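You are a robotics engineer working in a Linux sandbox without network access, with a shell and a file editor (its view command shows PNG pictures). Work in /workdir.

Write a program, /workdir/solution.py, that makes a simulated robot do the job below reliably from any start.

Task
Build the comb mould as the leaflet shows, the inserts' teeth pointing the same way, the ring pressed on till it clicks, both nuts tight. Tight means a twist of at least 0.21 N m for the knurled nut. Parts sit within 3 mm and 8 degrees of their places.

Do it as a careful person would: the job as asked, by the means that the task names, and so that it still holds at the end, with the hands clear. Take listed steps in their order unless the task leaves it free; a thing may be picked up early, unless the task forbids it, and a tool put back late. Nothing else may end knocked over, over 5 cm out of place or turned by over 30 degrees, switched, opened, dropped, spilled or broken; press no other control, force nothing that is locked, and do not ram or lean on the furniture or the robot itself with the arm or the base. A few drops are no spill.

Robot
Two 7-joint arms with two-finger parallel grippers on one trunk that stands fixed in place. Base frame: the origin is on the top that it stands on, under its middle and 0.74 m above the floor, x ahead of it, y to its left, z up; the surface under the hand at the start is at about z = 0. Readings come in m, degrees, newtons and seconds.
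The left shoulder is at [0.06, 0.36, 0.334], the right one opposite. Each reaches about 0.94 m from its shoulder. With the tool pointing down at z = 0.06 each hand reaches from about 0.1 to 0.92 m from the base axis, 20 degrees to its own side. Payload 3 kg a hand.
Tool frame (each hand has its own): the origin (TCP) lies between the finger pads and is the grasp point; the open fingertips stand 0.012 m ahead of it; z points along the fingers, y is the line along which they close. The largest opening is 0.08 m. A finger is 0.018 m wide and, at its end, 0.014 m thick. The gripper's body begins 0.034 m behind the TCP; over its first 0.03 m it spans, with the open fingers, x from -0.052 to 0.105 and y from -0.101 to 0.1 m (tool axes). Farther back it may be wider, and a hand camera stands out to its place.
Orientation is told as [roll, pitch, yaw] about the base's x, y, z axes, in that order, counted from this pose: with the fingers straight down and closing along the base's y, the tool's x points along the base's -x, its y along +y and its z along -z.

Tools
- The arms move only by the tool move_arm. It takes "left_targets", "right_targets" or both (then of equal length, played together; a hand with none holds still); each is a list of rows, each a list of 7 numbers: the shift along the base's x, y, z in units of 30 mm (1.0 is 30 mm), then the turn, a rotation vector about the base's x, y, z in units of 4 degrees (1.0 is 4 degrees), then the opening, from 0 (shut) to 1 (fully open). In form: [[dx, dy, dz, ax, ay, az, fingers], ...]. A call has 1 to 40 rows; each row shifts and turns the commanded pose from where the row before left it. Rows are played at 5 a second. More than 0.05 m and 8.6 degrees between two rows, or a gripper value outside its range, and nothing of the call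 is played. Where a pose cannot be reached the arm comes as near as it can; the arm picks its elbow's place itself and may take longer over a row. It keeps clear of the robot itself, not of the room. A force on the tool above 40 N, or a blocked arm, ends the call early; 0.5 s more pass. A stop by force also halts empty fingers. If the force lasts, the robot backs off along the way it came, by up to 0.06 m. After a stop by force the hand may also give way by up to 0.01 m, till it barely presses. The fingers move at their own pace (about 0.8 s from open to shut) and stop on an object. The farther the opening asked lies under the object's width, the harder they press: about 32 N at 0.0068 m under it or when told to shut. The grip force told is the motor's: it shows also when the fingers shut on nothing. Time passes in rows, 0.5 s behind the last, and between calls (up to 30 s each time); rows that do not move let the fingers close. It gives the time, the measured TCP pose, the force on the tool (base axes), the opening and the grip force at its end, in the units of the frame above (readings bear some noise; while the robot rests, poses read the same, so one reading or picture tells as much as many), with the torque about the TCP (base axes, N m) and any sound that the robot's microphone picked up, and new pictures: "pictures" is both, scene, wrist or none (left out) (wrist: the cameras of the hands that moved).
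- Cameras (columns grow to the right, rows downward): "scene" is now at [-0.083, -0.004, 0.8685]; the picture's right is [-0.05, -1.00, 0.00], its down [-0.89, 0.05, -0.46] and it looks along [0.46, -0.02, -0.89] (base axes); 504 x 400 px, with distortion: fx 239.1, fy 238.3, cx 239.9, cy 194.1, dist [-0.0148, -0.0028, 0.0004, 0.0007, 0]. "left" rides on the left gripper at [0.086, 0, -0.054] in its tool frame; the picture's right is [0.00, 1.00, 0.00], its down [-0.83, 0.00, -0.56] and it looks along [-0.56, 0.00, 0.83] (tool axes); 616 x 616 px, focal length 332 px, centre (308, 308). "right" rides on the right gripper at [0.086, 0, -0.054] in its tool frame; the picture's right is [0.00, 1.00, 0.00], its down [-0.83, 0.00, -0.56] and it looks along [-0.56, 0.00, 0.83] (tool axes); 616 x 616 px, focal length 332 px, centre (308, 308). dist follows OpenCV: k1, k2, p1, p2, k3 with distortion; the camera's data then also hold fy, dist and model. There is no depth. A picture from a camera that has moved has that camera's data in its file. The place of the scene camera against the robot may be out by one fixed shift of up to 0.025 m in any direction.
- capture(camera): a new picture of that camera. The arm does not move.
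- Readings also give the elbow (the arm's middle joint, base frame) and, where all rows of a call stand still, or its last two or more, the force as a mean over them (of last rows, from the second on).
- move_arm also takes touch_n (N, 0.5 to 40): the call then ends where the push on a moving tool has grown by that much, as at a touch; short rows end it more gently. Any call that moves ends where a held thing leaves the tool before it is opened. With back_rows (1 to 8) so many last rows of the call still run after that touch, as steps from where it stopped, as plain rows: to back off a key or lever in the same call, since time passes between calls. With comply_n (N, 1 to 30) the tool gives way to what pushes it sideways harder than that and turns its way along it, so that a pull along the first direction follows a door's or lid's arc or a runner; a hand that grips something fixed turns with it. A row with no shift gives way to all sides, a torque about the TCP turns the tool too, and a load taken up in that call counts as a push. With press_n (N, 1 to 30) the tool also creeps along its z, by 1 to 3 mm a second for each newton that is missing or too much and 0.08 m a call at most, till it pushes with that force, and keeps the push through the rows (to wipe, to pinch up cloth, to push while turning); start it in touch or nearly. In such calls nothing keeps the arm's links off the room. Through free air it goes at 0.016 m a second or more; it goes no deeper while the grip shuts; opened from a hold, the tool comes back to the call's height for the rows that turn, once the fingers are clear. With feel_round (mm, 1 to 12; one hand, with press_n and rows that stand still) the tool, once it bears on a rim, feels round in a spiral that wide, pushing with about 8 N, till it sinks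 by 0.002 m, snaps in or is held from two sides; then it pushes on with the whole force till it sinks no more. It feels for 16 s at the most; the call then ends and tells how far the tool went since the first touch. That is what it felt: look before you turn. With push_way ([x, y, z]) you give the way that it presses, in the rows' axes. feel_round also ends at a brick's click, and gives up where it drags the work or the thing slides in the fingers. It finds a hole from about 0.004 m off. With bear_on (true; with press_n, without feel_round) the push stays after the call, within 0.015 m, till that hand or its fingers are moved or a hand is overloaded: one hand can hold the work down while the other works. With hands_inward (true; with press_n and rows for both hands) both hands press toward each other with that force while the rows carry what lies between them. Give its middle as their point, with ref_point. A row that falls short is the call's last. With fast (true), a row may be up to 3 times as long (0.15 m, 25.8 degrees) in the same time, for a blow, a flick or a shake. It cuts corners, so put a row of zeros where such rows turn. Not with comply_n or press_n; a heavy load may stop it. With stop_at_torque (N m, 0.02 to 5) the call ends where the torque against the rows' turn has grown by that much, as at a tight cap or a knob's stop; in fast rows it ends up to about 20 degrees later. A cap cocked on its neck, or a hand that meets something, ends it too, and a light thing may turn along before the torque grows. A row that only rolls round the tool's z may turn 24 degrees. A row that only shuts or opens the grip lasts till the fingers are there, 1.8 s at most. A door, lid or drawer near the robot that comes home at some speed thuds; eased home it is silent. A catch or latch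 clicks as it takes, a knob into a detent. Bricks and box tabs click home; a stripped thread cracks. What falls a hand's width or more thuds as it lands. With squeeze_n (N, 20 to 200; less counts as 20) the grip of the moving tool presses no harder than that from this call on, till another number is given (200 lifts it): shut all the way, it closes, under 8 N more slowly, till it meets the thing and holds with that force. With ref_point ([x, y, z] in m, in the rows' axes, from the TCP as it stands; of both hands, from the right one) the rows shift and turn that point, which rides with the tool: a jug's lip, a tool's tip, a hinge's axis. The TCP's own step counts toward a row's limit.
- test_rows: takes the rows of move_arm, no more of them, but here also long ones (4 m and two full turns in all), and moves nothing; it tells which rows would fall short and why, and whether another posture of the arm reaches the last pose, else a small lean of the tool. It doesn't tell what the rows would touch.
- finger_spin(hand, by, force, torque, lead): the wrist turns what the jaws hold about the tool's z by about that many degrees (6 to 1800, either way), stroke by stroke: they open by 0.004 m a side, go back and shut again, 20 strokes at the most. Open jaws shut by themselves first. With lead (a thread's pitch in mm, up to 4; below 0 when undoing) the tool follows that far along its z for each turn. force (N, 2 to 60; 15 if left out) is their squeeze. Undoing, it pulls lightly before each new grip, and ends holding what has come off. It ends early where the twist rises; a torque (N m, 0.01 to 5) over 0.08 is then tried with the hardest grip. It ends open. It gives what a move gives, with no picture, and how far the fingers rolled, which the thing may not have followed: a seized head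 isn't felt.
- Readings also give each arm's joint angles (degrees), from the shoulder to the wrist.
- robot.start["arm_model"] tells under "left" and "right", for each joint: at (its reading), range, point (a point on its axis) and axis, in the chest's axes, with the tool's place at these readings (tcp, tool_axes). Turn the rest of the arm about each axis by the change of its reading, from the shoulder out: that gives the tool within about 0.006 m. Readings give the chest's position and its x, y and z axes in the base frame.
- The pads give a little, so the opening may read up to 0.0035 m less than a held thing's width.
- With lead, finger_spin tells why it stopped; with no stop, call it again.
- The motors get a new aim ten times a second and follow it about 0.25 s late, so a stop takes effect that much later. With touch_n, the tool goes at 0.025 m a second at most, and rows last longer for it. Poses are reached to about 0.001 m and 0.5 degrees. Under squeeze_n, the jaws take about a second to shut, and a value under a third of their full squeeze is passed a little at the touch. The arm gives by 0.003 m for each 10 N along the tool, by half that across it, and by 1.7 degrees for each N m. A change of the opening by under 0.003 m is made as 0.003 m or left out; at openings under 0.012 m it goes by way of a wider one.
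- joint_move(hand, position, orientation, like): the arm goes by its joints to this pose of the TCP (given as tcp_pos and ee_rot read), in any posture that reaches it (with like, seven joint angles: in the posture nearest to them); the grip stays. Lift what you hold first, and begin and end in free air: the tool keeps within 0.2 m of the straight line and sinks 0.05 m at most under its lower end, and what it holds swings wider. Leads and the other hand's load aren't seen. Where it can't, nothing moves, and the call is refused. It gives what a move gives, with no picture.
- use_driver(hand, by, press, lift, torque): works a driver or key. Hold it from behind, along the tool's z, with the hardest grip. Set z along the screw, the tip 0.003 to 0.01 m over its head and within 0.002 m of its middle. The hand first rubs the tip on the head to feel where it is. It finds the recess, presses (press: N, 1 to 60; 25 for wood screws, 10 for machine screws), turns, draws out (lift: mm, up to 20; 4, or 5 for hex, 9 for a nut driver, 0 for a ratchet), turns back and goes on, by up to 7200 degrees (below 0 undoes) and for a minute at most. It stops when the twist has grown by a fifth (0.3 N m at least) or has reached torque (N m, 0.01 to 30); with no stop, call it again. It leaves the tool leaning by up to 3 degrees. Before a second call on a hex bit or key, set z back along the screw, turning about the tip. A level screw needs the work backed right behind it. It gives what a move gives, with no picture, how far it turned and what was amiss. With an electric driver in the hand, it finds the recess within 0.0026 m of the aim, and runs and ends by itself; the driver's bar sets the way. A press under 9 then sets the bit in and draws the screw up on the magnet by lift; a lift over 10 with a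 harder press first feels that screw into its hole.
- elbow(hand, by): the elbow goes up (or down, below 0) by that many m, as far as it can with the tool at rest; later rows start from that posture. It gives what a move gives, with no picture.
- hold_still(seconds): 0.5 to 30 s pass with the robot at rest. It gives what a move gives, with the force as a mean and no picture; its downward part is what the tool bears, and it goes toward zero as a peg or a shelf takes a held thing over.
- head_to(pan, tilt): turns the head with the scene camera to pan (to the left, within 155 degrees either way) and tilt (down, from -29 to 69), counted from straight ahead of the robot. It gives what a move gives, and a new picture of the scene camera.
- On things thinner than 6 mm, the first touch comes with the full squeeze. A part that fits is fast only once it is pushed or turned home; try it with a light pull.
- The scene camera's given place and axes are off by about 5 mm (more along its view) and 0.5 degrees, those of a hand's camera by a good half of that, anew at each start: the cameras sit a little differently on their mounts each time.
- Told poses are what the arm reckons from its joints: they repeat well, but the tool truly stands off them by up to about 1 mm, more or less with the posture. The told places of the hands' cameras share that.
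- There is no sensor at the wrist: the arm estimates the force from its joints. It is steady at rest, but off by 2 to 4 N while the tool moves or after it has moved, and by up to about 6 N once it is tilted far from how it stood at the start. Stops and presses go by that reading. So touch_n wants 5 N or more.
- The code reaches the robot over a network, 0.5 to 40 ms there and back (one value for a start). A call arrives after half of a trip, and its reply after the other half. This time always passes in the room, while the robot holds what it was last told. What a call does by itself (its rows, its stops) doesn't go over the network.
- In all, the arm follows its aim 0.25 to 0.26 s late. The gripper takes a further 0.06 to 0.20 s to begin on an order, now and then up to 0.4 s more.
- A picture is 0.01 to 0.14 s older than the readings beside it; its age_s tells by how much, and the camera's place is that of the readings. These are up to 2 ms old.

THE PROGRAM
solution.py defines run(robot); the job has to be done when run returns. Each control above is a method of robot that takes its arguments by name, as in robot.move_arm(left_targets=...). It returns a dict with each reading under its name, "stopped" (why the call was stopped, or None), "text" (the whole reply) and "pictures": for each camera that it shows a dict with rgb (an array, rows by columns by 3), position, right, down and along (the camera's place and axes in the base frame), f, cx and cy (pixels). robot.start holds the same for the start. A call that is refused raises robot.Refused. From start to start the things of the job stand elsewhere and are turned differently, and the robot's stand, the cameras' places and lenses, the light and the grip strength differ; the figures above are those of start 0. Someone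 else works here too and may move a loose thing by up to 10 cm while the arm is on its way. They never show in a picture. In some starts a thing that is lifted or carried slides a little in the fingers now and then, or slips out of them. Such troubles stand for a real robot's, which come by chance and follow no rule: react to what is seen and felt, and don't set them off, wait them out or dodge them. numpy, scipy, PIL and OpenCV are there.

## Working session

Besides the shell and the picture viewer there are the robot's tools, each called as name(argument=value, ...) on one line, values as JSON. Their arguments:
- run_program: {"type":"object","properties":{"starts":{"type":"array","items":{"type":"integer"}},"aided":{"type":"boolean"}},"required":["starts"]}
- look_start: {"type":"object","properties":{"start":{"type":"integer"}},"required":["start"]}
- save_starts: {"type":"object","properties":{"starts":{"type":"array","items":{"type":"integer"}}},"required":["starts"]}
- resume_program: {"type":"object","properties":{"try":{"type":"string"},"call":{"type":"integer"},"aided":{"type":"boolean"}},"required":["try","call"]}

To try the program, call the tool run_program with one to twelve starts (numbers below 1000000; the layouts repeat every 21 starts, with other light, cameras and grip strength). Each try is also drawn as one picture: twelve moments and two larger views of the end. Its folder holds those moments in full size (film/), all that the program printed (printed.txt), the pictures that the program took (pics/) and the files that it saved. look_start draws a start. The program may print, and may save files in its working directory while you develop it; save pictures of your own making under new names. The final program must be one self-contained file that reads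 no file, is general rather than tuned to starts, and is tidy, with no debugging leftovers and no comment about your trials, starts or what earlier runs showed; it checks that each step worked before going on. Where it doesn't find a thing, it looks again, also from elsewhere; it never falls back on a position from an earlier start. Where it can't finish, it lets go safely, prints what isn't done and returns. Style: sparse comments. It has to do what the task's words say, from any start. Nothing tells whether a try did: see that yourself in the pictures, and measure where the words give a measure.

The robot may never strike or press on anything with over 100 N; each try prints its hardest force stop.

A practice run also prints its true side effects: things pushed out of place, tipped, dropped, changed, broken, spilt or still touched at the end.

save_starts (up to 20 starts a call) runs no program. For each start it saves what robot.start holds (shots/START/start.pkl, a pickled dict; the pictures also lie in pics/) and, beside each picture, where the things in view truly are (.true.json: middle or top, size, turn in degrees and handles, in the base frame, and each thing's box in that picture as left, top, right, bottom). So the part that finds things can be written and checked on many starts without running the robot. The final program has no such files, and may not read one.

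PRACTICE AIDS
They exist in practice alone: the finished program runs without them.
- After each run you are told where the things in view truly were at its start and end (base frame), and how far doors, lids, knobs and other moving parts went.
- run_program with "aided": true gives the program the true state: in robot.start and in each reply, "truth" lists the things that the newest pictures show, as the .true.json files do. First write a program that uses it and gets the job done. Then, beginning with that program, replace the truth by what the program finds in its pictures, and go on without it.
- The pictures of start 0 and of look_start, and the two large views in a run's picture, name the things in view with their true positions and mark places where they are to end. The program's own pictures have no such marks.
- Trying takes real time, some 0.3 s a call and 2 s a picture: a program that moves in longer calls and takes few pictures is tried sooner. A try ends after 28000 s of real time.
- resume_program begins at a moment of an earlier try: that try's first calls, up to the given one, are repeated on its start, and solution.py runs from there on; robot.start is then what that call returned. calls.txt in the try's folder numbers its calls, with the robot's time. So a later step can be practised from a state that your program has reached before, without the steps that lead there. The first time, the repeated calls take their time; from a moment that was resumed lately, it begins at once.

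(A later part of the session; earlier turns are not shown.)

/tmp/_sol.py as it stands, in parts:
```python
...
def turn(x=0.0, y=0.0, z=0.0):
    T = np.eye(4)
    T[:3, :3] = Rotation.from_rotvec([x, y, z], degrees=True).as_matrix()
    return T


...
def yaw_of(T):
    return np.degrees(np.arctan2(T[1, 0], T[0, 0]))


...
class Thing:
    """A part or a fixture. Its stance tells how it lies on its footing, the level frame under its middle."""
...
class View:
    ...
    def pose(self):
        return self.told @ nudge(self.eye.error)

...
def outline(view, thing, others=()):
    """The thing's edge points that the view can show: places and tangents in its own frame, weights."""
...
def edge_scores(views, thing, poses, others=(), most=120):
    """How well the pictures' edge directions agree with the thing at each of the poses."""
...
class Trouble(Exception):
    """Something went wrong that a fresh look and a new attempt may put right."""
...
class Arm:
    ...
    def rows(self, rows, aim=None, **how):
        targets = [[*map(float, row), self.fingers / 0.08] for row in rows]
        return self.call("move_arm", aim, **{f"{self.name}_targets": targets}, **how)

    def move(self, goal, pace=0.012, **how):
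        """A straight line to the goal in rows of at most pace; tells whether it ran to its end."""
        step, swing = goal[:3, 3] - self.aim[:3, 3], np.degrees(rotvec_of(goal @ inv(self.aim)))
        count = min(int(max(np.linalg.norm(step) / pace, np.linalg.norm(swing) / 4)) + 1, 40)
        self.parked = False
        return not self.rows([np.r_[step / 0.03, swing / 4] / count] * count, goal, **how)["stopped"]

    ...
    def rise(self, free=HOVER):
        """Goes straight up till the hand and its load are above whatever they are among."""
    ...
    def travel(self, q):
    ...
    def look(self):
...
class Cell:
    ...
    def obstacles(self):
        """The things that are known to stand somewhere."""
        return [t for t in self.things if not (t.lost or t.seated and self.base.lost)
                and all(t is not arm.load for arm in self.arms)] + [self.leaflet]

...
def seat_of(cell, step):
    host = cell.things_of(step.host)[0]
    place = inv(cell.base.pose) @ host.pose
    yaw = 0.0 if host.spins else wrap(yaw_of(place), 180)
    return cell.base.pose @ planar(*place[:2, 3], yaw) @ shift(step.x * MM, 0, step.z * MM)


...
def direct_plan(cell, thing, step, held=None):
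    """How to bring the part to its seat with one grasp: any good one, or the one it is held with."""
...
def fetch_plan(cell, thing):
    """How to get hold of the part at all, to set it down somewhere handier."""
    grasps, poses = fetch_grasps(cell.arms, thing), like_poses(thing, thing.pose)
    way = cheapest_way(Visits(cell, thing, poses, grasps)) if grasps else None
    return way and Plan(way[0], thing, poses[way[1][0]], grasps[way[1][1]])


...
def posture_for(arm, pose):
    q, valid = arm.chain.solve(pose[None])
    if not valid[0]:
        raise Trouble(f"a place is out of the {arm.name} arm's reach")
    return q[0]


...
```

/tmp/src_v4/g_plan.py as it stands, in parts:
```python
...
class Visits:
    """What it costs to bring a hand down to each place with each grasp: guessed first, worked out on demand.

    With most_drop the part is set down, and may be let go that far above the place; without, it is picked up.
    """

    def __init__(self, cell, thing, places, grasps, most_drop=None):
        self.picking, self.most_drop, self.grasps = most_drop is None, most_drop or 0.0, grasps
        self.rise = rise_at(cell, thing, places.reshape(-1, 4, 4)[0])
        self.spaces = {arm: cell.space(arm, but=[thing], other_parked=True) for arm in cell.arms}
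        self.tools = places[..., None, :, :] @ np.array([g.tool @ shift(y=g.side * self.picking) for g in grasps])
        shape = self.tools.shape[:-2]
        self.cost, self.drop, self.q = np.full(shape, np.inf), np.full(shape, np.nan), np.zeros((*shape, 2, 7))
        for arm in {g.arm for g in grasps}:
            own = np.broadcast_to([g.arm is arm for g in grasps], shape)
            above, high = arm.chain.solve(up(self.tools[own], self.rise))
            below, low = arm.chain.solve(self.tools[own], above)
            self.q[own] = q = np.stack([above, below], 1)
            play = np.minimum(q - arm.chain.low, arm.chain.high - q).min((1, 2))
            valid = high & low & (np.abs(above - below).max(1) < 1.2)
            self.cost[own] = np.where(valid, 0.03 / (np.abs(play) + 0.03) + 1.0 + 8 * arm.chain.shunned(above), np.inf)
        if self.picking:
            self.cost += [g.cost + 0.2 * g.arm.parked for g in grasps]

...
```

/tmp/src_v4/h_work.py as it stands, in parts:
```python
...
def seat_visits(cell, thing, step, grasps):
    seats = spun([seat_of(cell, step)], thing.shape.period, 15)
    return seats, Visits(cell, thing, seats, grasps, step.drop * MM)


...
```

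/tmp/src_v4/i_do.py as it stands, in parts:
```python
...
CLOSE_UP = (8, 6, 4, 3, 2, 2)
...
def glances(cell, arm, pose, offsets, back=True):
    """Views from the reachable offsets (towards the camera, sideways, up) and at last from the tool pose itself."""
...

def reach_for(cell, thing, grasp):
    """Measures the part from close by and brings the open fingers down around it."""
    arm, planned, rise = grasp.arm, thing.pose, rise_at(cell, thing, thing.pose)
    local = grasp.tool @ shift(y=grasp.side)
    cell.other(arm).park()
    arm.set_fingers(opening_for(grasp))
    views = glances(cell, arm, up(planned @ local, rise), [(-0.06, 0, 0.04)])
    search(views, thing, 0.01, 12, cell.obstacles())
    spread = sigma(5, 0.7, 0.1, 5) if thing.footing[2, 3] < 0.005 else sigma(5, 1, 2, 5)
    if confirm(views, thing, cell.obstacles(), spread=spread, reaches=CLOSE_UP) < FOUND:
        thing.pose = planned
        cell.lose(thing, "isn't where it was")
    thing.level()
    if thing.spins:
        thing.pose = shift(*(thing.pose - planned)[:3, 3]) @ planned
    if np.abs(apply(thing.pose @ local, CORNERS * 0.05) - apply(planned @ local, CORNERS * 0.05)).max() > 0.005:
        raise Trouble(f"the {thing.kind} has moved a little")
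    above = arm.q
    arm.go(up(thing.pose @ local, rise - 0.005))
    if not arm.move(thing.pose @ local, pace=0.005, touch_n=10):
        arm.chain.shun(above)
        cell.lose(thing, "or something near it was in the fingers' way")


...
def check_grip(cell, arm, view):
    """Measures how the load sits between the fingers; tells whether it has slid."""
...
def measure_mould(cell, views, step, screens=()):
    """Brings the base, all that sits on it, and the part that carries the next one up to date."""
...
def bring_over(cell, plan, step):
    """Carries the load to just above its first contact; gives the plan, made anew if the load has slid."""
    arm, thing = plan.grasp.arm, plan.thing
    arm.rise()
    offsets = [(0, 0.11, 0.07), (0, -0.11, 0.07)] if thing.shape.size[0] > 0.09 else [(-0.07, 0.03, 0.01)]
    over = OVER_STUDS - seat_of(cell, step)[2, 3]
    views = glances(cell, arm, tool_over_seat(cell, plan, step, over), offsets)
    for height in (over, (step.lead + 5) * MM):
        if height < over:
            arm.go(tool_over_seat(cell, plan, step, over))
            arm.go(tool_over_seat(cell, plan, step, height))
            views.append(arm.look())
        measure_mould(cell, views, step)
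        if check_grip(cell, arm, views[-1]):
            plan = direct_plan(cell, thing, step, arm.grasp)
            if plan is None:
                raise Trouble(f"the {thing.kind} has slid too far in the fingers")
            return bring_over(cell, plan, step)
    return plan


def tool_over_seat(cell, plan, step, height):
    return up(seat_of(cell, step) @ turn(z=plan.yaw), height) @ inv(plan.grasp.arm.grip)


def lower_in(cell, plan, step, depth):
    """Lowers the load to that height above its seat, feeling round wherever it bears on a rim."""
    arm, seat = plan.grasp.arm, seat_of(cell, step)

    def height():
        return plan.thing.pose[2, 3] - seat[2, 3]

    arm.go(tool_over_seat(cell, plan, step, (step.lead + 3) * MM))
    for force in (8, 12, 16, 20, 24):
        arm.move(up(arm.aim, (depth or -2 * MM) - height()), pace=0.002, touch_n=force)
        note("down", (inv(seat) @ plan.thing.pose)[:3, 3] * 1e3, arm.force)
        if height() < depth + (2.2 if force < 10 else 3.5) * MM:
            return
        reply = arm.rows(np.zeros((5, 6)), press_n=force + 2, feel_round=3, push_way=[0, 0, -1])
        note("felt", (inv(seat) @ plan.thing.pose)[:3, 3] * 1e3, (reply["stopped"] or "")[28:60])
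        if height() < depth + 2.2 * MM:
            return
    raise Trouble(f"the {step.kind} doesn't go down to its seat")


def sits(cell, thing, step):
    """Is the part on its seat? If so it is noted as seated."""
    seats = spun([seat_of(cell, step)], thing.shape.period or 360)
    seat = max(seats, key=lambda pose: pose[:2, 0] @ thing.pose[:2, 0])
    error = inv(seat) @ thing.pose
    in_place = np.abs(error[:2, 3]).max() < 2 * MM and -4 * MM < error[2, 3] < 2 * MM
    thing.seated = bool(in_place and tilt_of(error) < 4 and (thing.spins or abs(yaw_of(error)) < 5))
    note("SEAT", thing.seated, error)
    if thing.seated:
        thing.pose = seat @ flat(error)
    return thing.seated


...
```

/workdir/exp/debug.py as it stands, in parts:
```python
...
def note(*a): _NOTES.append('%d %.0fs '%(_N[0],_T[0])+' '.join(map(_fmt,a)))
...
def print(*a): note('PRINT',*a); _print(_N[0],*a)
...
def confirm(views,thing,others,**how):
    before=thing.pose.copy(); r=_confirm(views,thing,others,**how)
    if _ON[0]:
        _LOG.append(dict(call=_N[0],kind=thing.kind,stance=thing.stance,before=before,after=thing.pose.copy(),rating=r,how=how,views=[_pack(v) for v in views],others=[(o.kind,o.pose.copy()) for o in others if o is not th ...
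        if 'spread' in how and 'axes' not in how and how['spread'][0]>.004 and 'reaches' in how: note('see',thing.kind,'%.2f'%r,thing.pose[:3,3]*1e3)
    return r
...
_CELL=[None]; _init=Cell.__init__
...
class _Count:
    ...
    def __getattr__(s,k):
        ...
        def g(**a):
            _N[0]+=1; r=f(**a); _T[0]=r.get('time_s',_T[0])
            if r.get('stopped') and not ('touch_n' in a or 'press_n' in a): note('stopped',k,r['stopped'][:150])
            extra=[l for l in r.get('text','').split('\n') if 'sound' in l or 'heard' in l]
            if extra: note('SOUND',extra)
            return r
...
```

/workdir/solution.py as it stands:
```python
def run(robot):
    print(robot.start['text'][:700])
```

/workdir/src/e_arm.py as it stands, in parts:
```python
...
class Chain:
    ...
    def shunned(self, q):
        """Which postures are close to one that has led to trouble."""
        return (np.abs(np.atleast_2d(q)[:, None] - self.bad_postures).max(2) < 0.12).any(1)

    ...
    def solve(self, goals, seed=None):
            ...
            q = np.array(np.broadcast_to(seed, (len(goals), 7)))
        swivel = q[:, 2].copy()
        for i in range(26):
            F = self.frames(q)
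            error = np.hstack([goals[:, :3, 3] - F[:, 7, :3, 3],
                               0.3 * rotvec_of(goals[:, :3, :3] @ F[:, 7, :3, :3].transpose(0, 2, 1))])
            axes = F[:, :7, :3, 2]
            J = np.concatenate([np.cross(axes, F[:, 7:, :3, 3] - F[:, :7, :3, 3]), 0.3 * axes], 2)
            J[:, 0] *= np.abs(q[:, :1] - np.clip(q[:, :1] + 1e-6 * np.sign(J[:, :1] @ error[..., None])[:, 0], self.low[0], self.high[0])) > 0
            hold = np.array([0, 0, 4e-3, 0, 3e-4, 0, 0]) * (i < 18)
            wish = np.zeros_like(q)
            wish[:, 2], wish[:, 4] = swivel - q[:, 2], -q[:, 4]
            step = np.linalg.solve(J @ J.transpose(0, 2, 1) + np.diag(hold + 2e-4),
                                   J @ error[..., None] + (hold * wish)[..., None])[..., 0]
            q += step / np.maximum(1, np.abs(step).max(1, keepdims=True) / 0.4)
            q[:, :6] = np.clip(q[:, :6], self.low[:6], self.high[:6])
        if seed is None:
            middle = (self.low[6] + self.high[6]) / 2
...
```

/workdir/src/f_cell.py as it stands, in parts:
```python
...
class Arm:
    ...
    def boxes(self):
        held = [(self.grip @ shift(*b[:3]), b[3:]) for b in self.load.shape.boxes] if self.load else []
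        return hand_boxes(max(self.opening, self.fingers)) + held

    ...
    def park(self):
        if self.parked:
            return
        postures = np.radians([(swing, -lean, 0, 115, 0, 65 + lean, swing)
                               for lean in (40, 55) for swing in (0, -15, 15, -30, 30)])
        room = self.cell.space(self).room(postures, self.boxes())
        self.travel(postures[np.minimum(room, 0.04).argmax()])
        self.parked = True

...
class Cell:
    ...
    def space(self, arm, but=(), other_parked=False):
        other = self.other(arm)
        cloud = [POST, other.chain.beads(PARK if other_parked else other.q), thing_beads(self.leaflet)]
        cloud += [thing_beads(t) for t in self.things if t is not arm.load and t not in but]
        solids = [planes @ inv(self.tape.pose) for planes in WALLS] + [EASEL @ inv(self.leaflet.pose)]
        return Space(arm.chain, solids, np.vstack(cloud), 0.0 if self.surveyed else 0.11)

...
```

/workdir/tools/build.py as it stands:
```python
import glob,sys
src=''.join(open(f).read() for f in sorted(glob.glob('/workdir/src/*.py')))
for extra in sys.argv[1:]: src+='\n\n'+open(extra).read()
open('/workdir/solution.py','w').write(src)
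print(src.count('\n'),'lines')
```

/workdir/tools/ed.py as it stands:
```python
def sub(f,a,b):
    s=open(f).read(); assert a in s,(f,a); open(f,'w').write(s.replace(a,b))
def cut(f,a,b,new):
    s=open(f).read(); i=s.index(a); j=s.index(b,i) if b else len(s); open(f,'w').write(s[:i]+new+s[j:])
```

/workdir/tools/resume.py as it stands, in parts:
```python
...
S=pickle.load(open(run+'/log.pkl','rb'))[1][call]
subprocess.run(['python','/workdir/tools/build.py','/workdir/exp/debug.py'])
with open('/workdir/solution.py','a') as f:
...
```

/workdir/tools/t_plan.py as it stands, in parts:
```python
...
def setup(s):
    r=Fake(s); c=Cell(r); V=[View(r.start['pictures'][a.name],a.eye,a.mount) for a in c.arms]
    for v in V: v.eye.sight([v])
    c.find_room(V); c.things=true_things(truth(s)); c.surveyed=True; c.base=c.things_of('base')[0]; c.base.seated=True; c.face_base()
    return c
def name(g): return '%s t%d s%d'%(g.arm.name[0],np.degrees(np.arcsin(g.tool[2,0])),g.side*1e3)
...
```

```bash
cd /workdir/tools && python - <<'E'
from ed import *
f='/workdir/src/e_arm.py'
cut(f,"            J[:, 0] *= np.abs(","            hold = np","""            urge = (J[:, 0] * error).sum(1)
            J[np.where(urge > 0, q[:, 0] >= self.high[0], q[:, 0] <= self.low[0]), 0] = 0
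""")
f='/workdir/src/f_cell.py'
sub(f,"""        room = self.cell.space(self).room(postures, self.boxes())
""","""        postures = np.clip(postures, self.chain.low, self.chain.high)
        room = self.cell.space(self).room(postures, self.boxes())
""")
E
cat > t_tmp.py <<'E'
from t_plan import *
for s in map(int,sys.argv[1:]):
    c=setup(s)
    print(s,'base',c.base.pose[:2,3]*1e3,yaw_of(c.base.pose))
    for step in STEPS:
        T=[t for t in c.things if t.kind==step.kind and not t.seated]; seat=seat_of(c,step)
        if not T: th=Thing(step.kind,seat); c.things.append(th); th.seated=True; print(step.kind,'unseen'); continue
        th=T[0]
        p=direct_plan(c,th,step)
        if p:
            a=p.grasp.arm
            q1=posture_for(a,p.pose@p.grasp.tool); q2=posture_for(a,seat@turn(z=p.yaw)@p.grasp.tool)
            print(step.kind,a.name,round(p.cost,1),np.degrees(q1).astype(int),np.degrees(q2).astype(int))
        if not p or p.cost>DEAR:
            f=fetch_plan(c,th); print(step.kind,'fetch',f and (name(f.grasp),f.cost,np.degrees(posture_for(f.grasp.arm,f.pose@f.grasp.tool)).astype(int)))
        th.pose=seat; th.seated=True
E
python t_tmp.py 14 17
```

```text
14 base [440.  56.] 6.000000000000001
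spacer right 3.4 [ 63  32   0 120  17  52  18] [ 59  34   0 112 -19  56 -23]
spacer right 3.2 [ 51  19   1 145  50  34  25] [ 50  46  -1  90 -21  64 -33]
ejector left 3.8 [ 18  62  53 103 -66  51 -40] [  17   27   17  136  -24   18 -117]
spring unseen
spring unseen
cavity fetch ('r t14 s0', np.float64(3.157839861867642), array([ 83,  31,  -3, 127, -36,  22, -63]))
brass fetch ('r t52 s0', np.float64(2.977624485923901), array([ 64,  29,   1, 138,  44,  59,  11]))
copper left 4.7 [ 18  55  56 124 -73  46  83] [  17   21   16  135  -14   24 -127]
bush right 2.7 [ 47  50   0  91   0  38 -55] [  52   21    0  133    0   25 -133]
bush fetch ('r t14 s0', np.float64(0.9633285190236442), array([  24,   73,    0,   51,    0,   40, -180]))
top right 1.8 [  25   24    0  144    0   10 -147] [  47   26    0  124    0   29 -138]
sprue right 4.1 [ 20  41   0 107   0  31  61] [ 47  24   0 124   0  31 -93]
ring left 3.7 [ 16  68   0  55   0  55 -88] [ 17  15  19 139 -12  25 -81]
nut right 2.1 [38 51  0 87  0 40 65] [  52   17    0  134    0   27 -103]
nut right 2.0 [35 73  0 45  0 60 87] [ 43  30   0 112   0  36 -97]
17 base [317. -24.] -87.0
spacer right 3.7 [ 72  12   1 161  88  27  14] [ 49  28   1 124  26  49  26]
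spacer right 6.4 [ 69  19   1 146  91  23  30] [ 40  18   0 143  24  43  16]
ejector fetch ('l t25 s0', np.float64(2.392490425328498), array([  10,   70,   60,  127, -114,   36, -127]))
spring right 4.8 [47 48  0 93  0 38  2] [ 55  19   0 145   0  15 -37]
spring right 5.0 [ 26  42   0 104   0  32   1] [ 49  14   0 155   0  10 -43]
cavity right 2.3 [  73   30    0  131    0   17 -118] [ 52  14   0 151   0  14 -40]
brass fetch ('r t45 s0', np.float64(2.1916339439745864), array([ 39,  18,   0, 160,  -9,  46,   0]))
copper right 5.2 [ 50  34   0 122   0  23 -31] [ 50   9   0 154   0  15 -42]
bush right 2.5 [  32   27    0  139    0   13 -175] [ 57  16   0 141   0  21 -35]
bush fetch ('l t14 s0', np.float64(2.2742980929054086), array([  19,   80,    5,   38,   -5,   46, -180]))
top left 3.1 [ 16  46   0  99   0  34 -99] [ 17  19  34 143 -27  23 -10]
sprue right 4.2 [ 55  45   0  98   0  35 -18] [  52    7    0  151    0   20 -175]
ring right 2.5 [ 42  40   0 110   0  28  10] [  52    7    0  151    0   20 -175]
nut right 1.8 [ 20  41   0 109   0  29  12] [  57   13    0  142    0   24 -170]
nut left 3.8 [  19   69   10   54  -12   56 -204] [  19   24   38  132  -28   31 -156]
```

```bash
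cd /workdir/tools && python - <<'E'
from ed import *
f='/workdir/src/i_do.py'
sub(f,'''def reach_for(cell, thing, grasp):
''','''def gone(view, thing, others):
    """Should the view show the thing, and doesn't?"""
    return len(outline(view, thing, others)[0]) > 30 and edge_scores([view], thing, thing.pose[None], others)[0] < FOUND / 2


def reach_for(cell, thing, grasp):
''')
sub(f,'''    if confirm(views, thing, cell.obstacles(), spread=spread, reaches=CLOSE_UP) < FOUND:
''','''    rating = confirm(views, thing, cell.obstacles(), spread=spread, reaches=CLOSE_UP)
    if rating < 0.85 * FOUND or gone(views[-1], thing, cell.obstacles()):
''')
cut(f,'''    over = OVER_STUDS - seat_of(cell, step)[2, 3]
''','''def tool_over_seat''','''    over, lowered = OVER_STUDS - seat_of(cell, step)[2, 3], False
    views = glances(cell, arm, tool_over_seat(cell, plan, step, over), offsets)
    for _ in range(8):
        measure_mould(cell, views, step)
        if check_grip(cell, arm, views[-1]):
            plan, lowered = direct_plan(cell, thing, step, arm.grasp), False
            if plan is None:
                break
            arm.rise()
            arm.travel(posture_for(arm, tool_over_seat(cell, plan, step, over)))
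        elif lowered:
            return plan
        else:
            arm.go(tool_over_seat(cell, plan, step, over))
            arm.go(tool_over_seat(cell, plan, step, (step.lead + 5) * MM))
            lowered = True
        views.append(arm.look())
    raise Trouble(f"the {thing.kind} has slid too far in the fingers")


''')
cut(f,'''    for force in (8, 12, 16, 20, 24):
''','''def sits(''','''    for force in (8, 14, 18, 22, 26):
        arm.move(up(arm.aim, (depth or -2 * MM) - height()), pace=0.002, touch_n=force)
        note("down", (inv(seat) @ plan.thing.pose)[:3, 3] * 1e3, arm.force)
        if height() < depth + (2.2 if force < 10 else 3.5) * MM:
            return
        # A light stop further down is the stud's shoulder, which only takes a firmer push.
        if force > 10 or height() > (step.lead - 6) * MM:
            reply = arm.rows(np.zeros((5, 6)), press_n=force + 2, feel_round=3, push_way=[0, 0, -1])
            note("felt", (inv(seat) @ plan.thing.pose)[:3, 3] * 1e3, (reply["stopped"] or "")[28:60])
            if height() < depth + 2.2 * MM:
                return
    raise Trouble(f"the {step.kind} doesn't go down to its seat")


''')
f='/workdir/src/g_plan.py'
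sub(f,'''    With most_drop the part is set down, and may be let go that far above the place; without, it is picked up.
    """

    def __init__(self, cell, thing, places, grasps, most_drop=None):
''','''    With most_drop the part is set down, and may be let go that far above the place; without, it is picked up.
    The sway is how far the shoulder must be free to turn there.
    """

    def __init__(self, cell, thing, places, grasps, most_drop=None, sway=0.0):
''')
sub(f,'''            play = np.minimum(q - arm.chain.low, arm.chain.high - q).min((1, 2))
            valid = high & low & (np.abs(above - below).max(1) < 1.2)
            self.cost[own] = np.where(valid, 0.03 / (np.abs(play) + 0.03) + 1.0 + 8 * arm.chain.shunned(above), np.inf)
''','''            play = np.minimum(q - arm.chain.low, arm.chain.high - q).min(1)
            valid = high & low & (np.abs(above - below).max(1) < 1.2) & (play[:, 0] >= sway)
            cost = 1.0 + 0.03 / (np.abs(play).min(1) + 0.03) + 8 * arm.chain.shunned(above)
            self.cost[own] = np.where(valid, cost, np.inf)
''')
f='/workdir/src/h_work.py'
sub(f,"Visits(cell, thing, seats, grasps, step.drop * MM)",'Visits(cell, thing, seats, grasps, step.drop * MM, 0.2 * (step.kind == "nut"))')
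f='/workdir/exp/debug.py'
sub(f,"""            if r.get('stopped') and not ('touch_n' in a or 'press_n' in a): note('stopped',k,r['stopped'][:150])
""","""            st=r.get('stopped') or ''
            if st and (not ('touch_n' in a or 'press_n' in a or k=='finger_spin') or any(w in st for w in ('limit','blocked','40 N'))): note('stopped',k,{x:a[x] for x in ('touch_n','press_n') if x in a},st[:170],r.get('left_joint angles'),r.get('right_joint angles'))
            if 'left_joint angles' in r and _CELL[0] and hasattr(_CELL[0],'arms') and r['left_joint angles'][0]>np.degrees(_CELL[0].arms[0].chain.high[0])+2.5: note('stopped J1',k,r['left_joint angles'])
""")
E
bash plan_all.sh
```

```text
0  [cavi [0.3  0.12] SHOVE r t0 s0 [-0.   -0.04  0.  ] r t0 s0 0.5 -> [0.28 0.02]](11s) [copp [0.14 0.2 ] SHOVE r t-25 s0 [-0.02 -0.01  0.  ] l t52 s0 3.3 -> [0.32 0.06]](12s) [top [0.74 0.26] l t35 s0 2.3 -> [0.28 0.02]] [ring [ 0.86 -0.05] r t25 s0 1.3 -> [ 0.56 -0.1 ]] [nut [0.82 0.05] l t14 s0 1.1 -> [ 0.52 -0.1 ]] 30
1  [top [0.81 0.3 ] l t25 s9 4.2 -> [0.3  0.05]] [spru [0.85 0.  ] l t35 s0 1.5 -> [ 0.65 -0.11]] [ring [0.84 0.1 ] l t14 s0 1.1 -> [0.61 0.01]] 7
2  [spri [0.37 0.38] r t14 s0 1.3 -> [0.29 0.17]] [bras [0.35 0.44] l t14 s0 1.1 -> [0.29 0.17]] [copp [0.26 0.31] r t14 s0 1.5 -> [0.29 0.21]] 6
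3  [copp [0.07 0.09] r t-25 s0 4.7 -> [0.33 0.09]] [top [0.8  0.28] l t14 s0 3.7 -> [ 0.49 -0.18]] [ring [ 0.84 -0.18] r t14 s0 0.9 -> [ 0.53 -0.14]] 8
4  [top [0.76 0.11] l t0 s0 0.5 -> [ 0.41 -0.06]] [spru [0.78 0.21] l t14 s0 1.4 -> [ 0.45 -0.02]] 4
5  [spac [0.17 0.23] l t45 s0 2.8 -> [ 0.36 -0.14]] [bras [ 0.52 -0.07] r t0 s0 0.6 -> [ 0.32 -0.1 ]] [copp [ 0.08 -0.1 ] r t-14 s0 1.8 -> [ 0.32 -0.1 ]] 7
6  [bras [0.24 0.33] r t25 s0 1.5 -> [0.43 0.19]] [nut [ 0.4  -0.25] l t-14 s0 1.5 -> [0.49 0.08]] 5
7  [bush [0.9  0.23] l t45 s0 4.2 -> [ 0.49 -0.06]] [ring [ 0.82 -0.03] r t14 s0 1.0 -> [ 0.45 -0.06]] [nut [ 0.9  -0.11] r t35 s0 1.5 -> [ 0.49 -0.06]] 8
8  [spri [0.11 0.06] r t25 s0 1.3 -> [0.33 0.02]] [spri [ 0.15 -0.07] l t14 s0 1.1 -> [0.33 0.02]] [cavi [0.31 0.16] SHOVE r t0 s0 [-0.07 -0.    0.  ] r t14 s0 2.6 -> [0.26 0.02]](11s) [copp [ 0.16 -0.21] l t-14 s0 1.3 -> [0.33 0.02]] [spru [ 0.87 -0.02] r t35 s0 1.8 -> [ 0.49 -0.11]] [nut [0.72 0.25] l t25 s0 1.6 -> [ 0.49 -0.11]] 23
9  [spri [0.11 0.05] r t25 s0 1.5 -> [0.45 0.02]] [bush [ 0.87 -0.05] r t35 s0 2.0 -> [0.49 0.02]] [top [0.85 0.15] l t14 s0 1.1 -> [0.41 0.02]] [spru [ 0.79 -0.03] r t14 s0 1.1 -> [0.49 0.02]] [ring [ 0.84 -0.11] r t14 s0 1.0 -> [ 0.49 -0.02]] 10
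10  [spac [0.45 0.47] l t0 s0 0.5 -> [0.51 0.39]] [bras [0.34 0.4 ] r t14 s0 1.3 -> [0.48 0.19]] [bush [ 0.34 -0.25] l t-14 s0 1.4 -> [0.46 0.05]] [ring [ 0.15 -0.28] l t52 s0 5.1 -> [0.48 0.14]] 10
11  [bush [0.83 0.03] l t14 s0 1.2 -> [ 0.64 -0.07]] [bush [0.9  0.13] l t45 s0 2.3 -> [ 0.64 -0.07]] 6
12  [spri [0.49 0.52] l t0 s0 0.7 -> [0.41 0.05]] 4
13  [spac [0.09 0.06] r t35 s0 1.7 -> [ 0.22 -0.04]] [bras [0.12 0.13] r t14 s0 1.2 -> [0.28 0.18]] 6
14  [cavi [0.19 0.16] r t14 s0 3.2 -> [0.24 0.01]] [bras [ 0.1  -0.02] r t52 s0 3.0 -> [0.24 0.01]] [bush [ 0.81 -0.02] r t14 s0 1.0 -> [ 0.51 -0.07]] 5
15  [cavi [0.55 0.36] SHOVE l t-14 s0 [-0.02 -0.    0.  ] l t0 s0 1.5 -> [ 0.65 -0.03]](7s) 10
16  [bras [0.2  0.33] r t45 s0 2.9 -> [0.46 0.11]] [nut [ 0.12 -0.22] l t-14 s0 1.6 -> [0.46 0.05]] [nut [0.12 0.04] r t25 s0 1.5 -> [0.46 0.11]] 7
17  [ejec [ 0.11 -0.2 ] l t25 s0 2.4 -> [0.63 0.02]] [bras [ 0.21 -0.26] r t45 s0 2.2 -> [ 0.55 -0.06]] [bush [0.84 0.05] l t14 s0 2.3 -> [ 0.47 -0.06]] [nut [0.76 0.03] r t14 s0 0.9 -> [0.47 0.02]] 7
18  [cavi [0.21 0.15] r t25 s0 2.2 -> [0.21 0.06]] [copp [0.38 0.14] r t0 s0 0.9 -> [0.33 0.06]] [ring [0.88 0.24] l t25 s0 1.7 -> [ 0.49 -0.1 ]] [nut [ 0.87 -0.1 ] r t25 s0 1.2 -> [ 0.53 -0.1 ]] 7
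19  [copp [0.27 0.17] r t0 s0 0.7 -> [0.33 0.05]] [top [0.85 0.2 ] l t14 s0 2.1 -> [0.81 0.13]] 5
20  [cavi [0.18 0.23] r t25 s0 1.9 -> [0.34 0.02]] [bras [0.46 0.14] r t14 s0 2.1 -> [0.38 0.02]] [bush [0.85 0.03] l t25 s0 1.9 -> [ 0.49 -0.1 ]] 7
```

```bash
cd /workdir && python tools/build.py exp/debug.py
```

```text
2049 lines
```

run_program(starts=[77,80,98,101,63,71,82,83])

```text
start 77: the program ran to its end; ended at 317 s after 190 calls; force stops 0; side effects: pressed on window far with the arm or base; picture: runs/036_start77/film.png
truly, at the start (base frame, m): mould base middle [0.44, 0.056, 0.049], turned 6.0 degrees; ejector plate middle [0.294, -0.216, 0.024], turned -145.0 degrees; spacer block middle [0.251, -0.022, 0.016], turned 71.0 degrees; spacer block middle [0.226, 0.083, 0.016], turned -58.0 degrees; cavity plate middle [0.194, 0.157, 0.008], turned -2.0 degrees; brass comb insert middle [0.1, -0.017, 0.007], turned 104.0 degrees; copper comb insert middle [0.148, -0.151, 0.007], turned 137.0 degrees; guide bush middle [0.813, -0.016, 0.007], turned 100.0 degrees; guide bush middle [0.527, 0.145, 0.007], turned -17.0 degrees; top plate middle [0.465, -0.17, 0.01], turned -7.0 degrees; sprue bush middle [0.651, -0.143, 0.012], turned -101.0 degrees; locating ring middle [0.804, 0.142, 0.006], turned 45.0 degrees; knurled nut middle [0.605, 0.077, 0.008], turned -132.0 degrees; knurled nut middle [0.702, 0.099, 0.008], turned 113.0 degrees; leaflet middle [0.394, 0.321, 0.133], turned 1.0 degrees; bush stand middle [0.695, 0.035, 0.007], turned 0.0 degrees
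truly, at the end (base frame, m): mould base middle [0.44, 0.056, 0.049], turned 6.0 degrees; ejector plate middle [0.44, 0.057, 0.04], turned 5.0 degrees; spacer block middle [0.375, 0.05, 0.032], turned -175.0 degrees; return spring middle [0.14, 0.037, 0.011], turned 114.0 degrees; spacer block middle [0.506, 0.063, 0.032], turned 5.0 degrees; return spring middle [0.081, 0.122, 0.011], turned -178.0 degrees; cavity plate middle [0.194, 0.157, 0.008], turned -2.0 degrees; brass comb insert middle [0.1, -0.017, 0.007], turned 104.0 degrees; copper comb insert middle [0.148, -0.151, 0.007], turned 137.0 degrees; guide bush middle [0.813, -0.016, 0.007], turned 100.0 degrees; guide bush middle [0.527, 0.145, 0.007], turned -17.0 degrees; top plate middle [0.465, -0.17, 0.01], turned -7.0 degrees; sprue bush middle [0.651, -0.143, 0.012], turned -101.0 degrees; locating ring middle [0.804, 0.142, 0.006], turned 45.0 degrees; knurled nut middle [0.605, 0.077, 0.008], turned -132.0 degrees; knurled nut middle [0.702, 0.099, 0.008], turned 113.0 degrees
168 Trying again: no free way for the left arm.
174 Trying again: the spring or something near it was in the fingers' way.
175 Trying again: the left arm was stopped.
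176 Trying again: the left arm was stopped.
177 Trying again: the left arm was stopped.
178 Trying again: the left arm was stopped.
179 Trying again: the left arm was stopped.
180 Trying again: the left arm was stopped.
181 Trying again: the left arm was stopped.
182 Trying again: the left arm was stopped.
183 Trying again: the left arm was stopped.
184 Trying again: the left arm was stopped.
185 Trying again: the left arm was stopped.
186 Trying again: the left arm was stopped.
187 Trying again: the left arm was stopped.
188 Trying again: the left arm was stopped.
189 Trying again: the left arm was stopped.
190 Trying again: the left arm was stopped.
190 Not done: spring, spring, cavity, brass, copper, bush, bush, top, sprue, ring, nut, nut.
done ['cop', 'bra', 'sta', 'top', 'cav', 'rin', 'spr', 'nut', 'nut', 'spr', 'bus', 'spr', 'bus'] ['spring']
real s 364

start 80: the program ran to its end; ended at 1376 s after 772 calls; force stops 0; side effects: none; picture: runs/036_start80/film.png
truly, at the start (base frame, m): mould base middle [0.317, -0.024, 0.049], turned -87.0 degrees; ejector plate middle [0.106, -0.204, 0.024], turned 82.0 degrees; spacer block middle [0.191, 0.031, 0.016], turned 41.0 degrees; return spring middle [0.633, -0.078, 0.011], turned 55.0 degrees; spacer block middle [0.117, -0.06, 0.016], turned -118.0 degrees; return spring middle [0.519, 0.144, 0.011], turned 180.0 degrees; cavity plate middle [0.203, 0.137, 0.008], turned 12.0 degrees; brass comb insert middle [0.214, -0.256, 0.007], turned 139.0 degrees; copper comb insert middle [0.416, 0.073, 0.007], turned -98.0 degrees; guide bush middle [0.843, 0.054, 0.007], turned 97.0 degrees; guide bush middle [0.458, -0.102, 0.007], turned -92.0 degrees; top plate middle [0.691, 0.177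, 0.01], turned 64.0 degrees; sprue bush middle [0.438, 0.183, 0.012], turned 104.0 degrees; locating ring middle [0.515, 0.05, 0.006], turned 32.0 degrees; knurled nut middle [0.763, 0.029, 0.008], turned 111.0 degrees; knurled nut middle [0.64, -0.143, 0.008], turned 113.0 degrees
truly, at the end (base frame, m): mould base middle [0.316, -0.024, 0.049], turned -87.0 degrees; ejector plate middle [0.317, -0.024, 0.04], turned 93.0 degrees; spacer block middle [0.32, -0.09, 0.032], turned 93.0 degrees; spacer block middle [0.313, 0.042, 0.032], turned -87.0 degrees; cavity plate middle [0.316, -0.024, 0.056], turned 93.0 degrees; brass comb insert middle [0.315, 0.001, 0.065], turned -87.0 degrees; guide bush middle [0.32, -0.09, 0.071], turned 161.0 degrees; top plate middle [0.317, -0.024, 0.074], turned -87.0 degrees; sprue bush middle [0.317, -0.024, 0.084], turned -28.0 degrees; locating ring middle [0.317, -0.024, 0.09], turned -132.0 degrees; knurled nut middle [0.32, -0.09, 0.092], turned -108.0 degrees; knurled nut middle [0.313, 0.042, 0.092], turned -64.0 degrees
149 Trying again: stopped (left hand): the arm was blocked (upper arm on something outside); the commanded pose is now the measured one.
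150 Trying again: the left arm was stopped.
153 Trying again: stopped (left hand): the arm was blocked; the commanded pose is now the measured one.
772 The mould is built.
done ['sta'] []
real s 1733

start 98: the program ran to its end; ended at 300 s after 192 calls; force stops 0; side effects: pressed on window far with the arm or base; picture: runs/036_start98/film.png
truly, at the start (base frame, m): mould base middle [0.44, 0.056, 0.049], turned 6.0 degrees; ejector plate middle [0.294, -0.216, 0.024], turned -145.0 degrees; spacer block middle [0.251, -0.022, 0.016], turned 71.0 degrees; spacer block middle [0.226, 0.083, 0.016], turned -58.0 degrees; return spring middle [0.081, 0.122, 0.011], turned -178.0 degrees; cavity plate middle [0.194, 0.157, 0.008], turned -2.0 degrees; brass comb insert middle [0.1, -0.017, 0.007], turned 104.0 degrees; copper comb insert middle [0.148, -0.151, 0.007], turned 137.0 degrees; guide bush middle [0.813, -0.016, 0.007], turned 100.0 degrees; guide bush middle [0.527, 0.145, 0.007], turned -17.0 degrees; top plate middle [0.465, -0.17, 0.01], turned -7.0 degrees; sprue bush middle [0.651, -0.143, 0.012], turned -101.0 degrees; locating ring middle [0.804, 0.142, 0.006], turned 45.0 degrees; knurled nut middle [0.605, 0.077, 0.008], turned -132.0 degrees; knurled nut middle [0.702, 0.099, 0.008], turned 113.0 degrees; leaflet middle [0.394, 0.321, 0.133], turned 1.0 degrees
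truly, at the end (base frame, m): mould base middle [0.44, 0.056, 0.049], turned 6.0 degrees; ejector plate middle [0.441, 0.057, 0.04], turned 6.0 degrees; spacer block middle [0.375, 0.05, 0.032], turned -174.0 degrees; return spring middle [0.14, 0.037, 0.011], turned 114.0 degrees; spacer block middle [0.506, 0.062, 0.032], turned 6.0 degrees; return spring middle [0.081, 0.122, 0.011], turned -178.0 degrees; cavity plate middle [0.194, 0.157, 0.008], turned -2.0 degrees; brass comb insert middle [0.1, -0.017, 0.007], turned 104.0 degrees; copper comb insert middle [0.148, -0.151, 0.007], turned 137.0 degrees; guide bush middle [0.813, -0.016, 0.007], turned 100.0 degrees; guide bush middle [0.527, 0.145, 0.007], turned -17.0 degrees; top plate middle [0.465, -0.17, 0.01], turned -7.0 degrees; sprue bush middle [0.651, -0.143, 0.012], turned -101.0 degrees; locating ring middle [0.804, 0.142, 0.006], turned 45.0 degrees; knurled nut middle [0.605, 0.077, 0.008], turned -132.0 degrees; knurled nut middle [0.702, 0.099, 0.008], turned 113.0 degrees
170 Trying again: no free way for the left arm.
176 Trying again: the spring or something near it was in the fingers' way.
177 Trying again: the left arm was stopped.
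178 Trying again: the left arm was stopped.
179 Trying again: the left arm was stopped.
180 Trying again: the left arm was stopped.
181 Trying again: the left arm was stopped.
182 Trying again: the left arm was stopped.
183 Trying again: the left arm was stopped.
184 Trying again: the left arm was stopped.
185 Trying again: the left arm was stopped.
186 Trying again: the left arm was stopped.
187 Trying again: the left arm was stopped.
188 Trying again: the left arm was stopped.
189 Trying again: the left arm was stopped.
190 Trying again: the left arm was stopped.
191 Trying again: the left arm was stopped.
192 Trying again: the left arm was stopped.
192 Not done: spring, spring, cavity, brass, copper, bush, bush, top, sprue, ring, nut, nut.
done ['cop', 'bra', 'top', 'sta', 'cav', 'rin', 'nut', 'spr', 'nut', 'spr', 'bus', 'bus', 'spr'] ['spring']
real s 360

start 101: the program ran to its end; ended at 603 s after 446 calls; force stops 0; side effects: cm bush0 is still touched; pressed on window far with the arm or base; picture: runs/036_start101/film.png
truly, at the start (base frame, m): mould base middle [0.317, -0.024, 0.049], turned -87.0 degrees; ejector plate middle [0.106, -0.204, 0.024], turned 82.0 degrees; spacer block middle [0.191, 0.031, 0.016], turned 41.0 degrees; return spring middle [0.633, -0.078, 0.011], turned 55.0 degrees; spacer block middle [0.117, -0.06, 0.016], turned -118.0 degrees; return spring middle [0.519, 0.144, 0.011], turned 180.0 degrees; cavity plate middle [0.203, 0.137, 0.008], turned 12.0 degrees; brass comb insert middle [0.214, -0.256, 0.007], turned 139.0 degrees; copper comb insert middle [0.416, 0.073, 0.007], turned -98.0 degrees; guide bush middle [0.843, 0.054, 0.007], turned 97.0 degrees; guide bush middle [0.458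, -0.102, 0.007], turned -92.0 degrees; top plate middle [0.691, 0.177, 0.01], turned 64.0 degrees; sprue bush middle [0.438, 0.183, 0.012], turned 104.0 degrees; locating ring middle [0.515, 0.05, 0.006], turned 32.0 degrees; knurled nut middle [0.763, 0.029, 0.008], turned 111.0 degrees; knurled nut middle [0.64, -0.143, 0.008], turned 113.0 degrees
truly, at the end (base frame, m): mould base middle [0.317, -0.024, 0.049], turned -87.0 degrees; ejector plate middle [0.317, -0.024, 0.04], turned 93.0 degrees; spacer block middle [0.321, -0.09, 0.032], turned 93.0 degrees; spacer block middle [0.312, 0.042, 0.032], turned -87.0 degrees; cavity plate middle [0.317, -0.024, 0.056], turned -87.0 degrees; brass comb insert middle [0.316, 0.001, 0.065], turned -87.0 degrees; copper comb insert middle [0.318, -0.049, 0.065], turned -87.0 degrees; guide bush middle [0.793, 0.015, 0.04], turned 148.0 degrees; guide bush middle [0.312, 0.042, 0.071], turned -66.0 degrees; top plate middle [0.691, 0.177, 0.01], turned 64.0 degrees; sprue bush middle [0.438, 0.183, 0.012], turned 104.0 degrees; locating ring middle [0.515, 0.05, 0.006], turned 32.0 degrees; knurled nut middle [0.763, 0.029, 0.008], turned 111.0 degrees; knurled nut middle [0.64, -0.143, 0.008], turned 113.0 degrees; bush stand middle [0.695, 0.035, 0.007], turned 0.0 degrees
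151 Trying again: stopped (left hand): the arm was blocked (upper arm on something outside); the commanded pose is now the measured one.
152 Trying again: the left arm was stopped.
430 Trying again: stopped (left hand): the arm was blocked (upper arm on something outside); the commanded pose is now the measured one.
431 Trying again: the left arm was stopped.
432 Trying again: the left arm was stopped.
433 Trying again: the left arm was stopped.
434 Trying again: the left arm was stopped.
435 Trying again: the left arm was stopped.
436 Trying again: the left arm was stopped.
437 Trying again: the left arm was stopped.
438 Trying again: the left arm was stopped.
439 Trying again: the left arm was stopped.
440 Trying again: the left arm was stopped.
441 Trying again: the left arm was stopped.
442 Trying again: the left arm was stopped.
443 Trying again: the left arm was stopped.
444 Trying again: the left arm was stopped.
445 Trying again: the left arm was stopped.
446 Trying again: the left arm was stopped.
446 Not done: bush, top, sprue, ring, nut, nut.
done ['top', 'sta', 'nut', 'rin', 'nut', 'bus', 'spr'] []
real s 589

start 63: the program ran to its end; ended at 2415 s after 1310 calls; force stops 0; side effects: none; picture: runs/036_start63/film.png
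truly, at the start (base frame, m): mould base middle [0.519, 0.04, 0.049], turned -178.0 degrees; ejector plate middle [0.407, -0.223, 0.024], turned -178.0 degrees; spacer block middle [0.211, -0.082, 0.016], turned -74.0 degrees; return spring middle [0.52, -0.074, 0.011], turned 135.0 degrees; spacer block middle [0.109, 0.061, 0.016], turned 150.0 degrees; return spring middle [0.33, -0.048, 0.011], turned -49.0 degrees; cavity plate middle [0.302, 0.121, 0.008], turned -180.0 degrees; brass comb insert middle [0.303, -0.28, 0.007], turned -52.0 degrees; copper comb insert middle [0.143, 0.202, 0.007], turned -67.0 degrees; guide bush middle [0.782, -0.06, 0.007], turned 174.0 degrees; guide bush middle [0.355, 0.015, 0.007], turned -70.0 degrees; top plate middle [0.74, 0.259, 0.01], turned 100.0 degrees; sprue bush middle [0.625, -0.064, 0.012], turned 4.0 degrees; locating ring middle [0.858, -0.048, 0.006], turned 21.0 degrees; knurled nut middle [0.819, 0.053, 0.008], turned 150.0 degrees; knurled nut middle [0.41, -0.114, 0.008], turned -156.0 degrees
truly, at the end (base frame, m): mould base middle [0.519, 0.039, 0.049], turned -178.0 degrees; ejector plate middle [0.519, 0.04, 0.04], turned -178.0 degrees; spacer block middle [0.453, 0.037, 0.032], turned 2.0 degrees; spacer block middle [0.585, 0.041, 0.032], turned -178.0 degrees; cavity plate middle [0.519, 0.04, 0.056], turned -178.0 degrees; guide bush middle [0.585, 0.042, 0.071], turned 76.0 degrees; top plate middle [0.519, 0.04, 0.074], turned -178.0 degrees; sprue bush middle [0.519, 0.04, 0.084], turned -180.0 degrees; locating ring middle [0.519, 0.04, 0.09], turned 154.0 degrees; knurled nut middle [0.585, 0.042, 0.092], turned 66.0 degrees; knurled nut middle [0.453, 0.037, 0.092], turned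 -105.0 degrees
146 Trying again: the ejector slipped out.
257 Trying again: the ejector can't be found.
376 Trying again: the ejector can't be found.
501 Trying again: the ejector can't be found.
554 Trying again: the ejector has moved a little.
757 Trying again: the copper has moved a little.
1150 Trying again: the nut slipped out.
1175 Trying again: the nut slipped out.
1207 Trying again: the nut slipped out.
1310 The mould is built.
done ['sta'] []
real s 2548

start 71: the program ran to its end; ended at 1496 s after 791 calls; force stops 0; side effects: none; picture: runs/036_start71/film.png
truly, at the start (base frame, m): mould base middle [0.541, 0.04, 0.049], turned -10.0 degrees; ejector plate middle [0.314, 0.006, 0.024], turned 153.0 degrees; spacer block middle [0.459, -0.2, 0.016], turned 25.0 degrees; spacer block middle [0.148, -0.017, 0.016], turned 69.0 degrees; return spring middle [0.113, 0.062, 0.011], turned 21.0 degrees; cavity plate middle [0.313, 0.161, 0.008], turned 3.0 degrees; brass comb insert middle [0.598, -0.147, 0.007], turned 144.0 degrees; copper comb insert middle [0.162, -0.209, 0.007], turned 84.0 degrees; guide bush middle [0.487, 0.154, 0.007], turned -9.0 degrees; top plate middle [0.731, -0.133, 0.01], turned 130.0 degrees; sprue bush middle [0.867, -0.022, 0.012], turned 15.0 degrees; locating ring middle [0.602, -0.064, 0.006], turned 18.0 degrees; knurled nut middle [0.717, 0.249, 0.008], turned 69.0 degrees; knurled nut middle [0.616, 0.149, 0.008], turned -140.0 degrees; leaflet middle [0.432, 0.317, 0.133], turned 1.0 degrees; bush stand middle [0.795, 0.035, 0.007], turned 0.0 degrees
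truly, at the end (base frame, m): mould base middle [0.539, 0.037, 0.049], turned -11.0 degrees; ejector plate middle [0.539, 0.037, 0.04], turned -11.0 degrees; spacer block middle [0.474, 0.05, 0.032], turned 169.0 degrees; spacer block middle [0.604, 0.024, 0.032], turned 169.0 degrees; cavity plate middle [0.539, 0.037, 0.056], turned -11.0 degrees; top plate middle [0.54, 0.037, 0.074], turned -11.0 degrees; sprue bush middle [0.54, 0.037, 0.084], turned -178.0 degrees; locating ring middle [0.54, 0.037, 0.09], turned 25.0 degrees; knurled nut middle [0.604, 0.024, 0.092], turned -51.0 degrees; knurled nut middle [0.474, 0.05, 0.092], turned 163.0 degrees
791 The mould is built.
done ['sta'] []
real s 1875

start 82: the program ran to its end; ended at 371 s after 219 calls; force stops 0; side effects: none; picture: runs/036_start82/film.png
truly, at the start (base frame, m): mould base middle [0.561, 0.023, 0.049], turned -1.0 degrees; ejector plate middle [0.532, -0.147, 0.024], turned -108.0 degrees; spacer block middle [0.387, -0.188, 0.016], turned -77.0 degrees; return spring middle [0.587, 0.143, 0.011], turned -154.0 degrees; spacer block middle [0.181, 0.011, 0.016], turned 0.0 degrees; return spring middle [0.513, 0.15, 0.011], turned -69.0 degrees; cavity plate middle [0.329, -0.004, 0.008], turned -92.0 degrees; brass comb insert middle [0.209, 0.086, 0.007], turned -33.0 degrees; copper comb insert middle [0.267, 0.175, 0.007], turned -41.0 degrees; guide bush middle [0.419, -0.008, 0.007], turned 120.0 degrees; top plate middle [0.854, 0.202, 0.01], turned -24.0 degrees; sprue bush middle [0.708, -0.173, 0.012], turned -173.0 degrees; locating ring middle [0.728, -0.055, 0.006], turned 152.0 degrees; knurled nut middle [0.429, -0.106, 0.008], turned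 158.0 degrees; knurled nut middle [0.457, -0.189, 0.008], turned -89.0 degrees; leaflet middle [0.441, 0.332, 0.133], turned 1.0 degrees
truly, at the end (base frame, m): mould base middle [0.561, 0.023, 0.049], turned -1.0 degrees; ejector plate middle [0.568, 0.079, 0.022], turned 179.0 degrees; spacer block middle [0.495, 0.023, 0.032], turned -1.0 degrees; return spring middle [0.587, 0.143, 0.011], turned -154.0 degrees; spacer block middle [0.627, 0.021, 0.032], turned -1.0 degrees; return spring middle [0.513, 0.15, 0.011], turned -69.0 degrees; cavity plate middle [0.329, -0.004, 0.008], turned -92.0 degrees; brass comb insert middle [0.209, 0.086, 0.007], turned -33.0 degrees; copper comb insert middle [0.267, 0.175, 0.007], turned -41.0 degrees; guide bush middle [0.419, -0.008, 0.007], turned 120.0 degrees; guide bush middle [0.455, 0.107, 0.007], turned 108.0 degrees; top plate middle [0.854, 0.202, 0.01], turned -24.0 degrees; sprue bush middle [0.708, -0.173, 0.012], turned -173.0 degrees; locating ring middle [0.728, -0.055, 0.006], turned 152.0 degrees; knurled nut middle [0.429, -0.106, 0.008], turned 158.0 degrees; knurled nut middle [0.457, -0.189, 0.008], turned -89.0 degrees
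108 Trying again: the spacer slipped out.
177 Trying again: the ejector slipped out.
218 Trying again: no hand can get at the ejector.
218 Trying again: no hand can get at the ejector.
218 Trying again: no hand can get at the ejector.
218 Trying again: no hand can get at the ejector.
218 Trying again: no hand can get at the ejector.
218 Trying again: no hand can get at the ejector.
218 Trying again: no hand can get at the ejector.
218 Trying again: no hand can get at the ejector.
218 Trying again: no hand can get at the ejector.
218 Trying again: no hand can get at the ejector.
218 Trying again: no hand can get at the ejector.
218 Trying again: no hand can get at the ejector.
218 Trying again: no hand can get at the ejector.
219 Not done: ejector, spring, spring, cavity, brass, copper, bush, bush, top, sprue, ring, nut, nut.
done ['bra', 'cop', 'top', 'sta', 'eje', 'cav', 'nut', 'spr', 'spr', 'rin', 'nut', 'bus', 'bus', 'spr'] []
real s 490

start 83: the program ran to its end; ended at 1393 s after 745 calls; force stops 0; side effects: none; picture: runs/036_start83/film.png
truly, at the start (base frame, m): mould base middle [0.572, 0.034, 0.049], turned 2.0 degrees; ejector plate middle [0.374, -0.039, 0.024], turned -38.0 degrees; spacer block middle [0.123, -0.075, 0.016], turned -72.0 degrees; return spring middle [0.479, -0.135, 0.011], turned 164.0 degrees; spacer block middle [0.373, -0.131, 0.016], turned 51.0 degrees; cavity plate middle [0.176, 0.227, 0.008], turned -101.0 degrees; brass comb insert middle [0.457, 0.137, 0.007], turned -37.0 degrees; copper comb insert middle [0.2, -0.133, 0.007], turned 122.0 degrees; guide bush middle [0.412, 0.048, 0.007], turned -142.0 degrees; guide bush middle [0.846, 0.03, 0.007], turned -29.0 degrees; top plate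 middle [0.79, 0.187, 0.01], turned 95.0 degrees; sprue bush middle [0.605, -0.057, 0.012], turned 45.0 degrees; locating ring middle [0.741, -0.063, 0.006], turned -7.0 degrees; knurled nut middle [0.649, -0.155, 0.008], turned -152.0 degrees; knurled nut middle [0.564, 0.124, 0.008], turned 0.0 degrees; leaflet middle [0.497, 0.303, 0.133], turned 6.0 degrees
truly, at the end (base frame, m): mould base middle [0.571, 0.033, 0.049], turned 3.0 degrees; ejector plate middle [0.571, 0.033, 0.04], turned -178.0 degrees; spacer block middle [0.637, 0.036, 0.032], turned 3.0 degrees; spacer block middle [0.505, 0.029, 0.032], turned -177.0 degrees; cavity plate middle [0.571, 0.033, 0.056], turned -177.0 degrees; top plate middle [0.572, 0.034, 0.074], turned -177.0 degrees; sprue bush middle [0.572, 0.034, 0.084], turned 94.0 degrees; locating ring middle [0.572, 0.034, 0.09], turned -147.0 degrees; knurled nut middle [0.505, 0.03, 0.092], turned 61.0 degrees; knurled nut middle [0.637, 0.036, 0.092], turned -31.0 degrees
745 The mould is built.
done ['sta'] []
real s 1765
```

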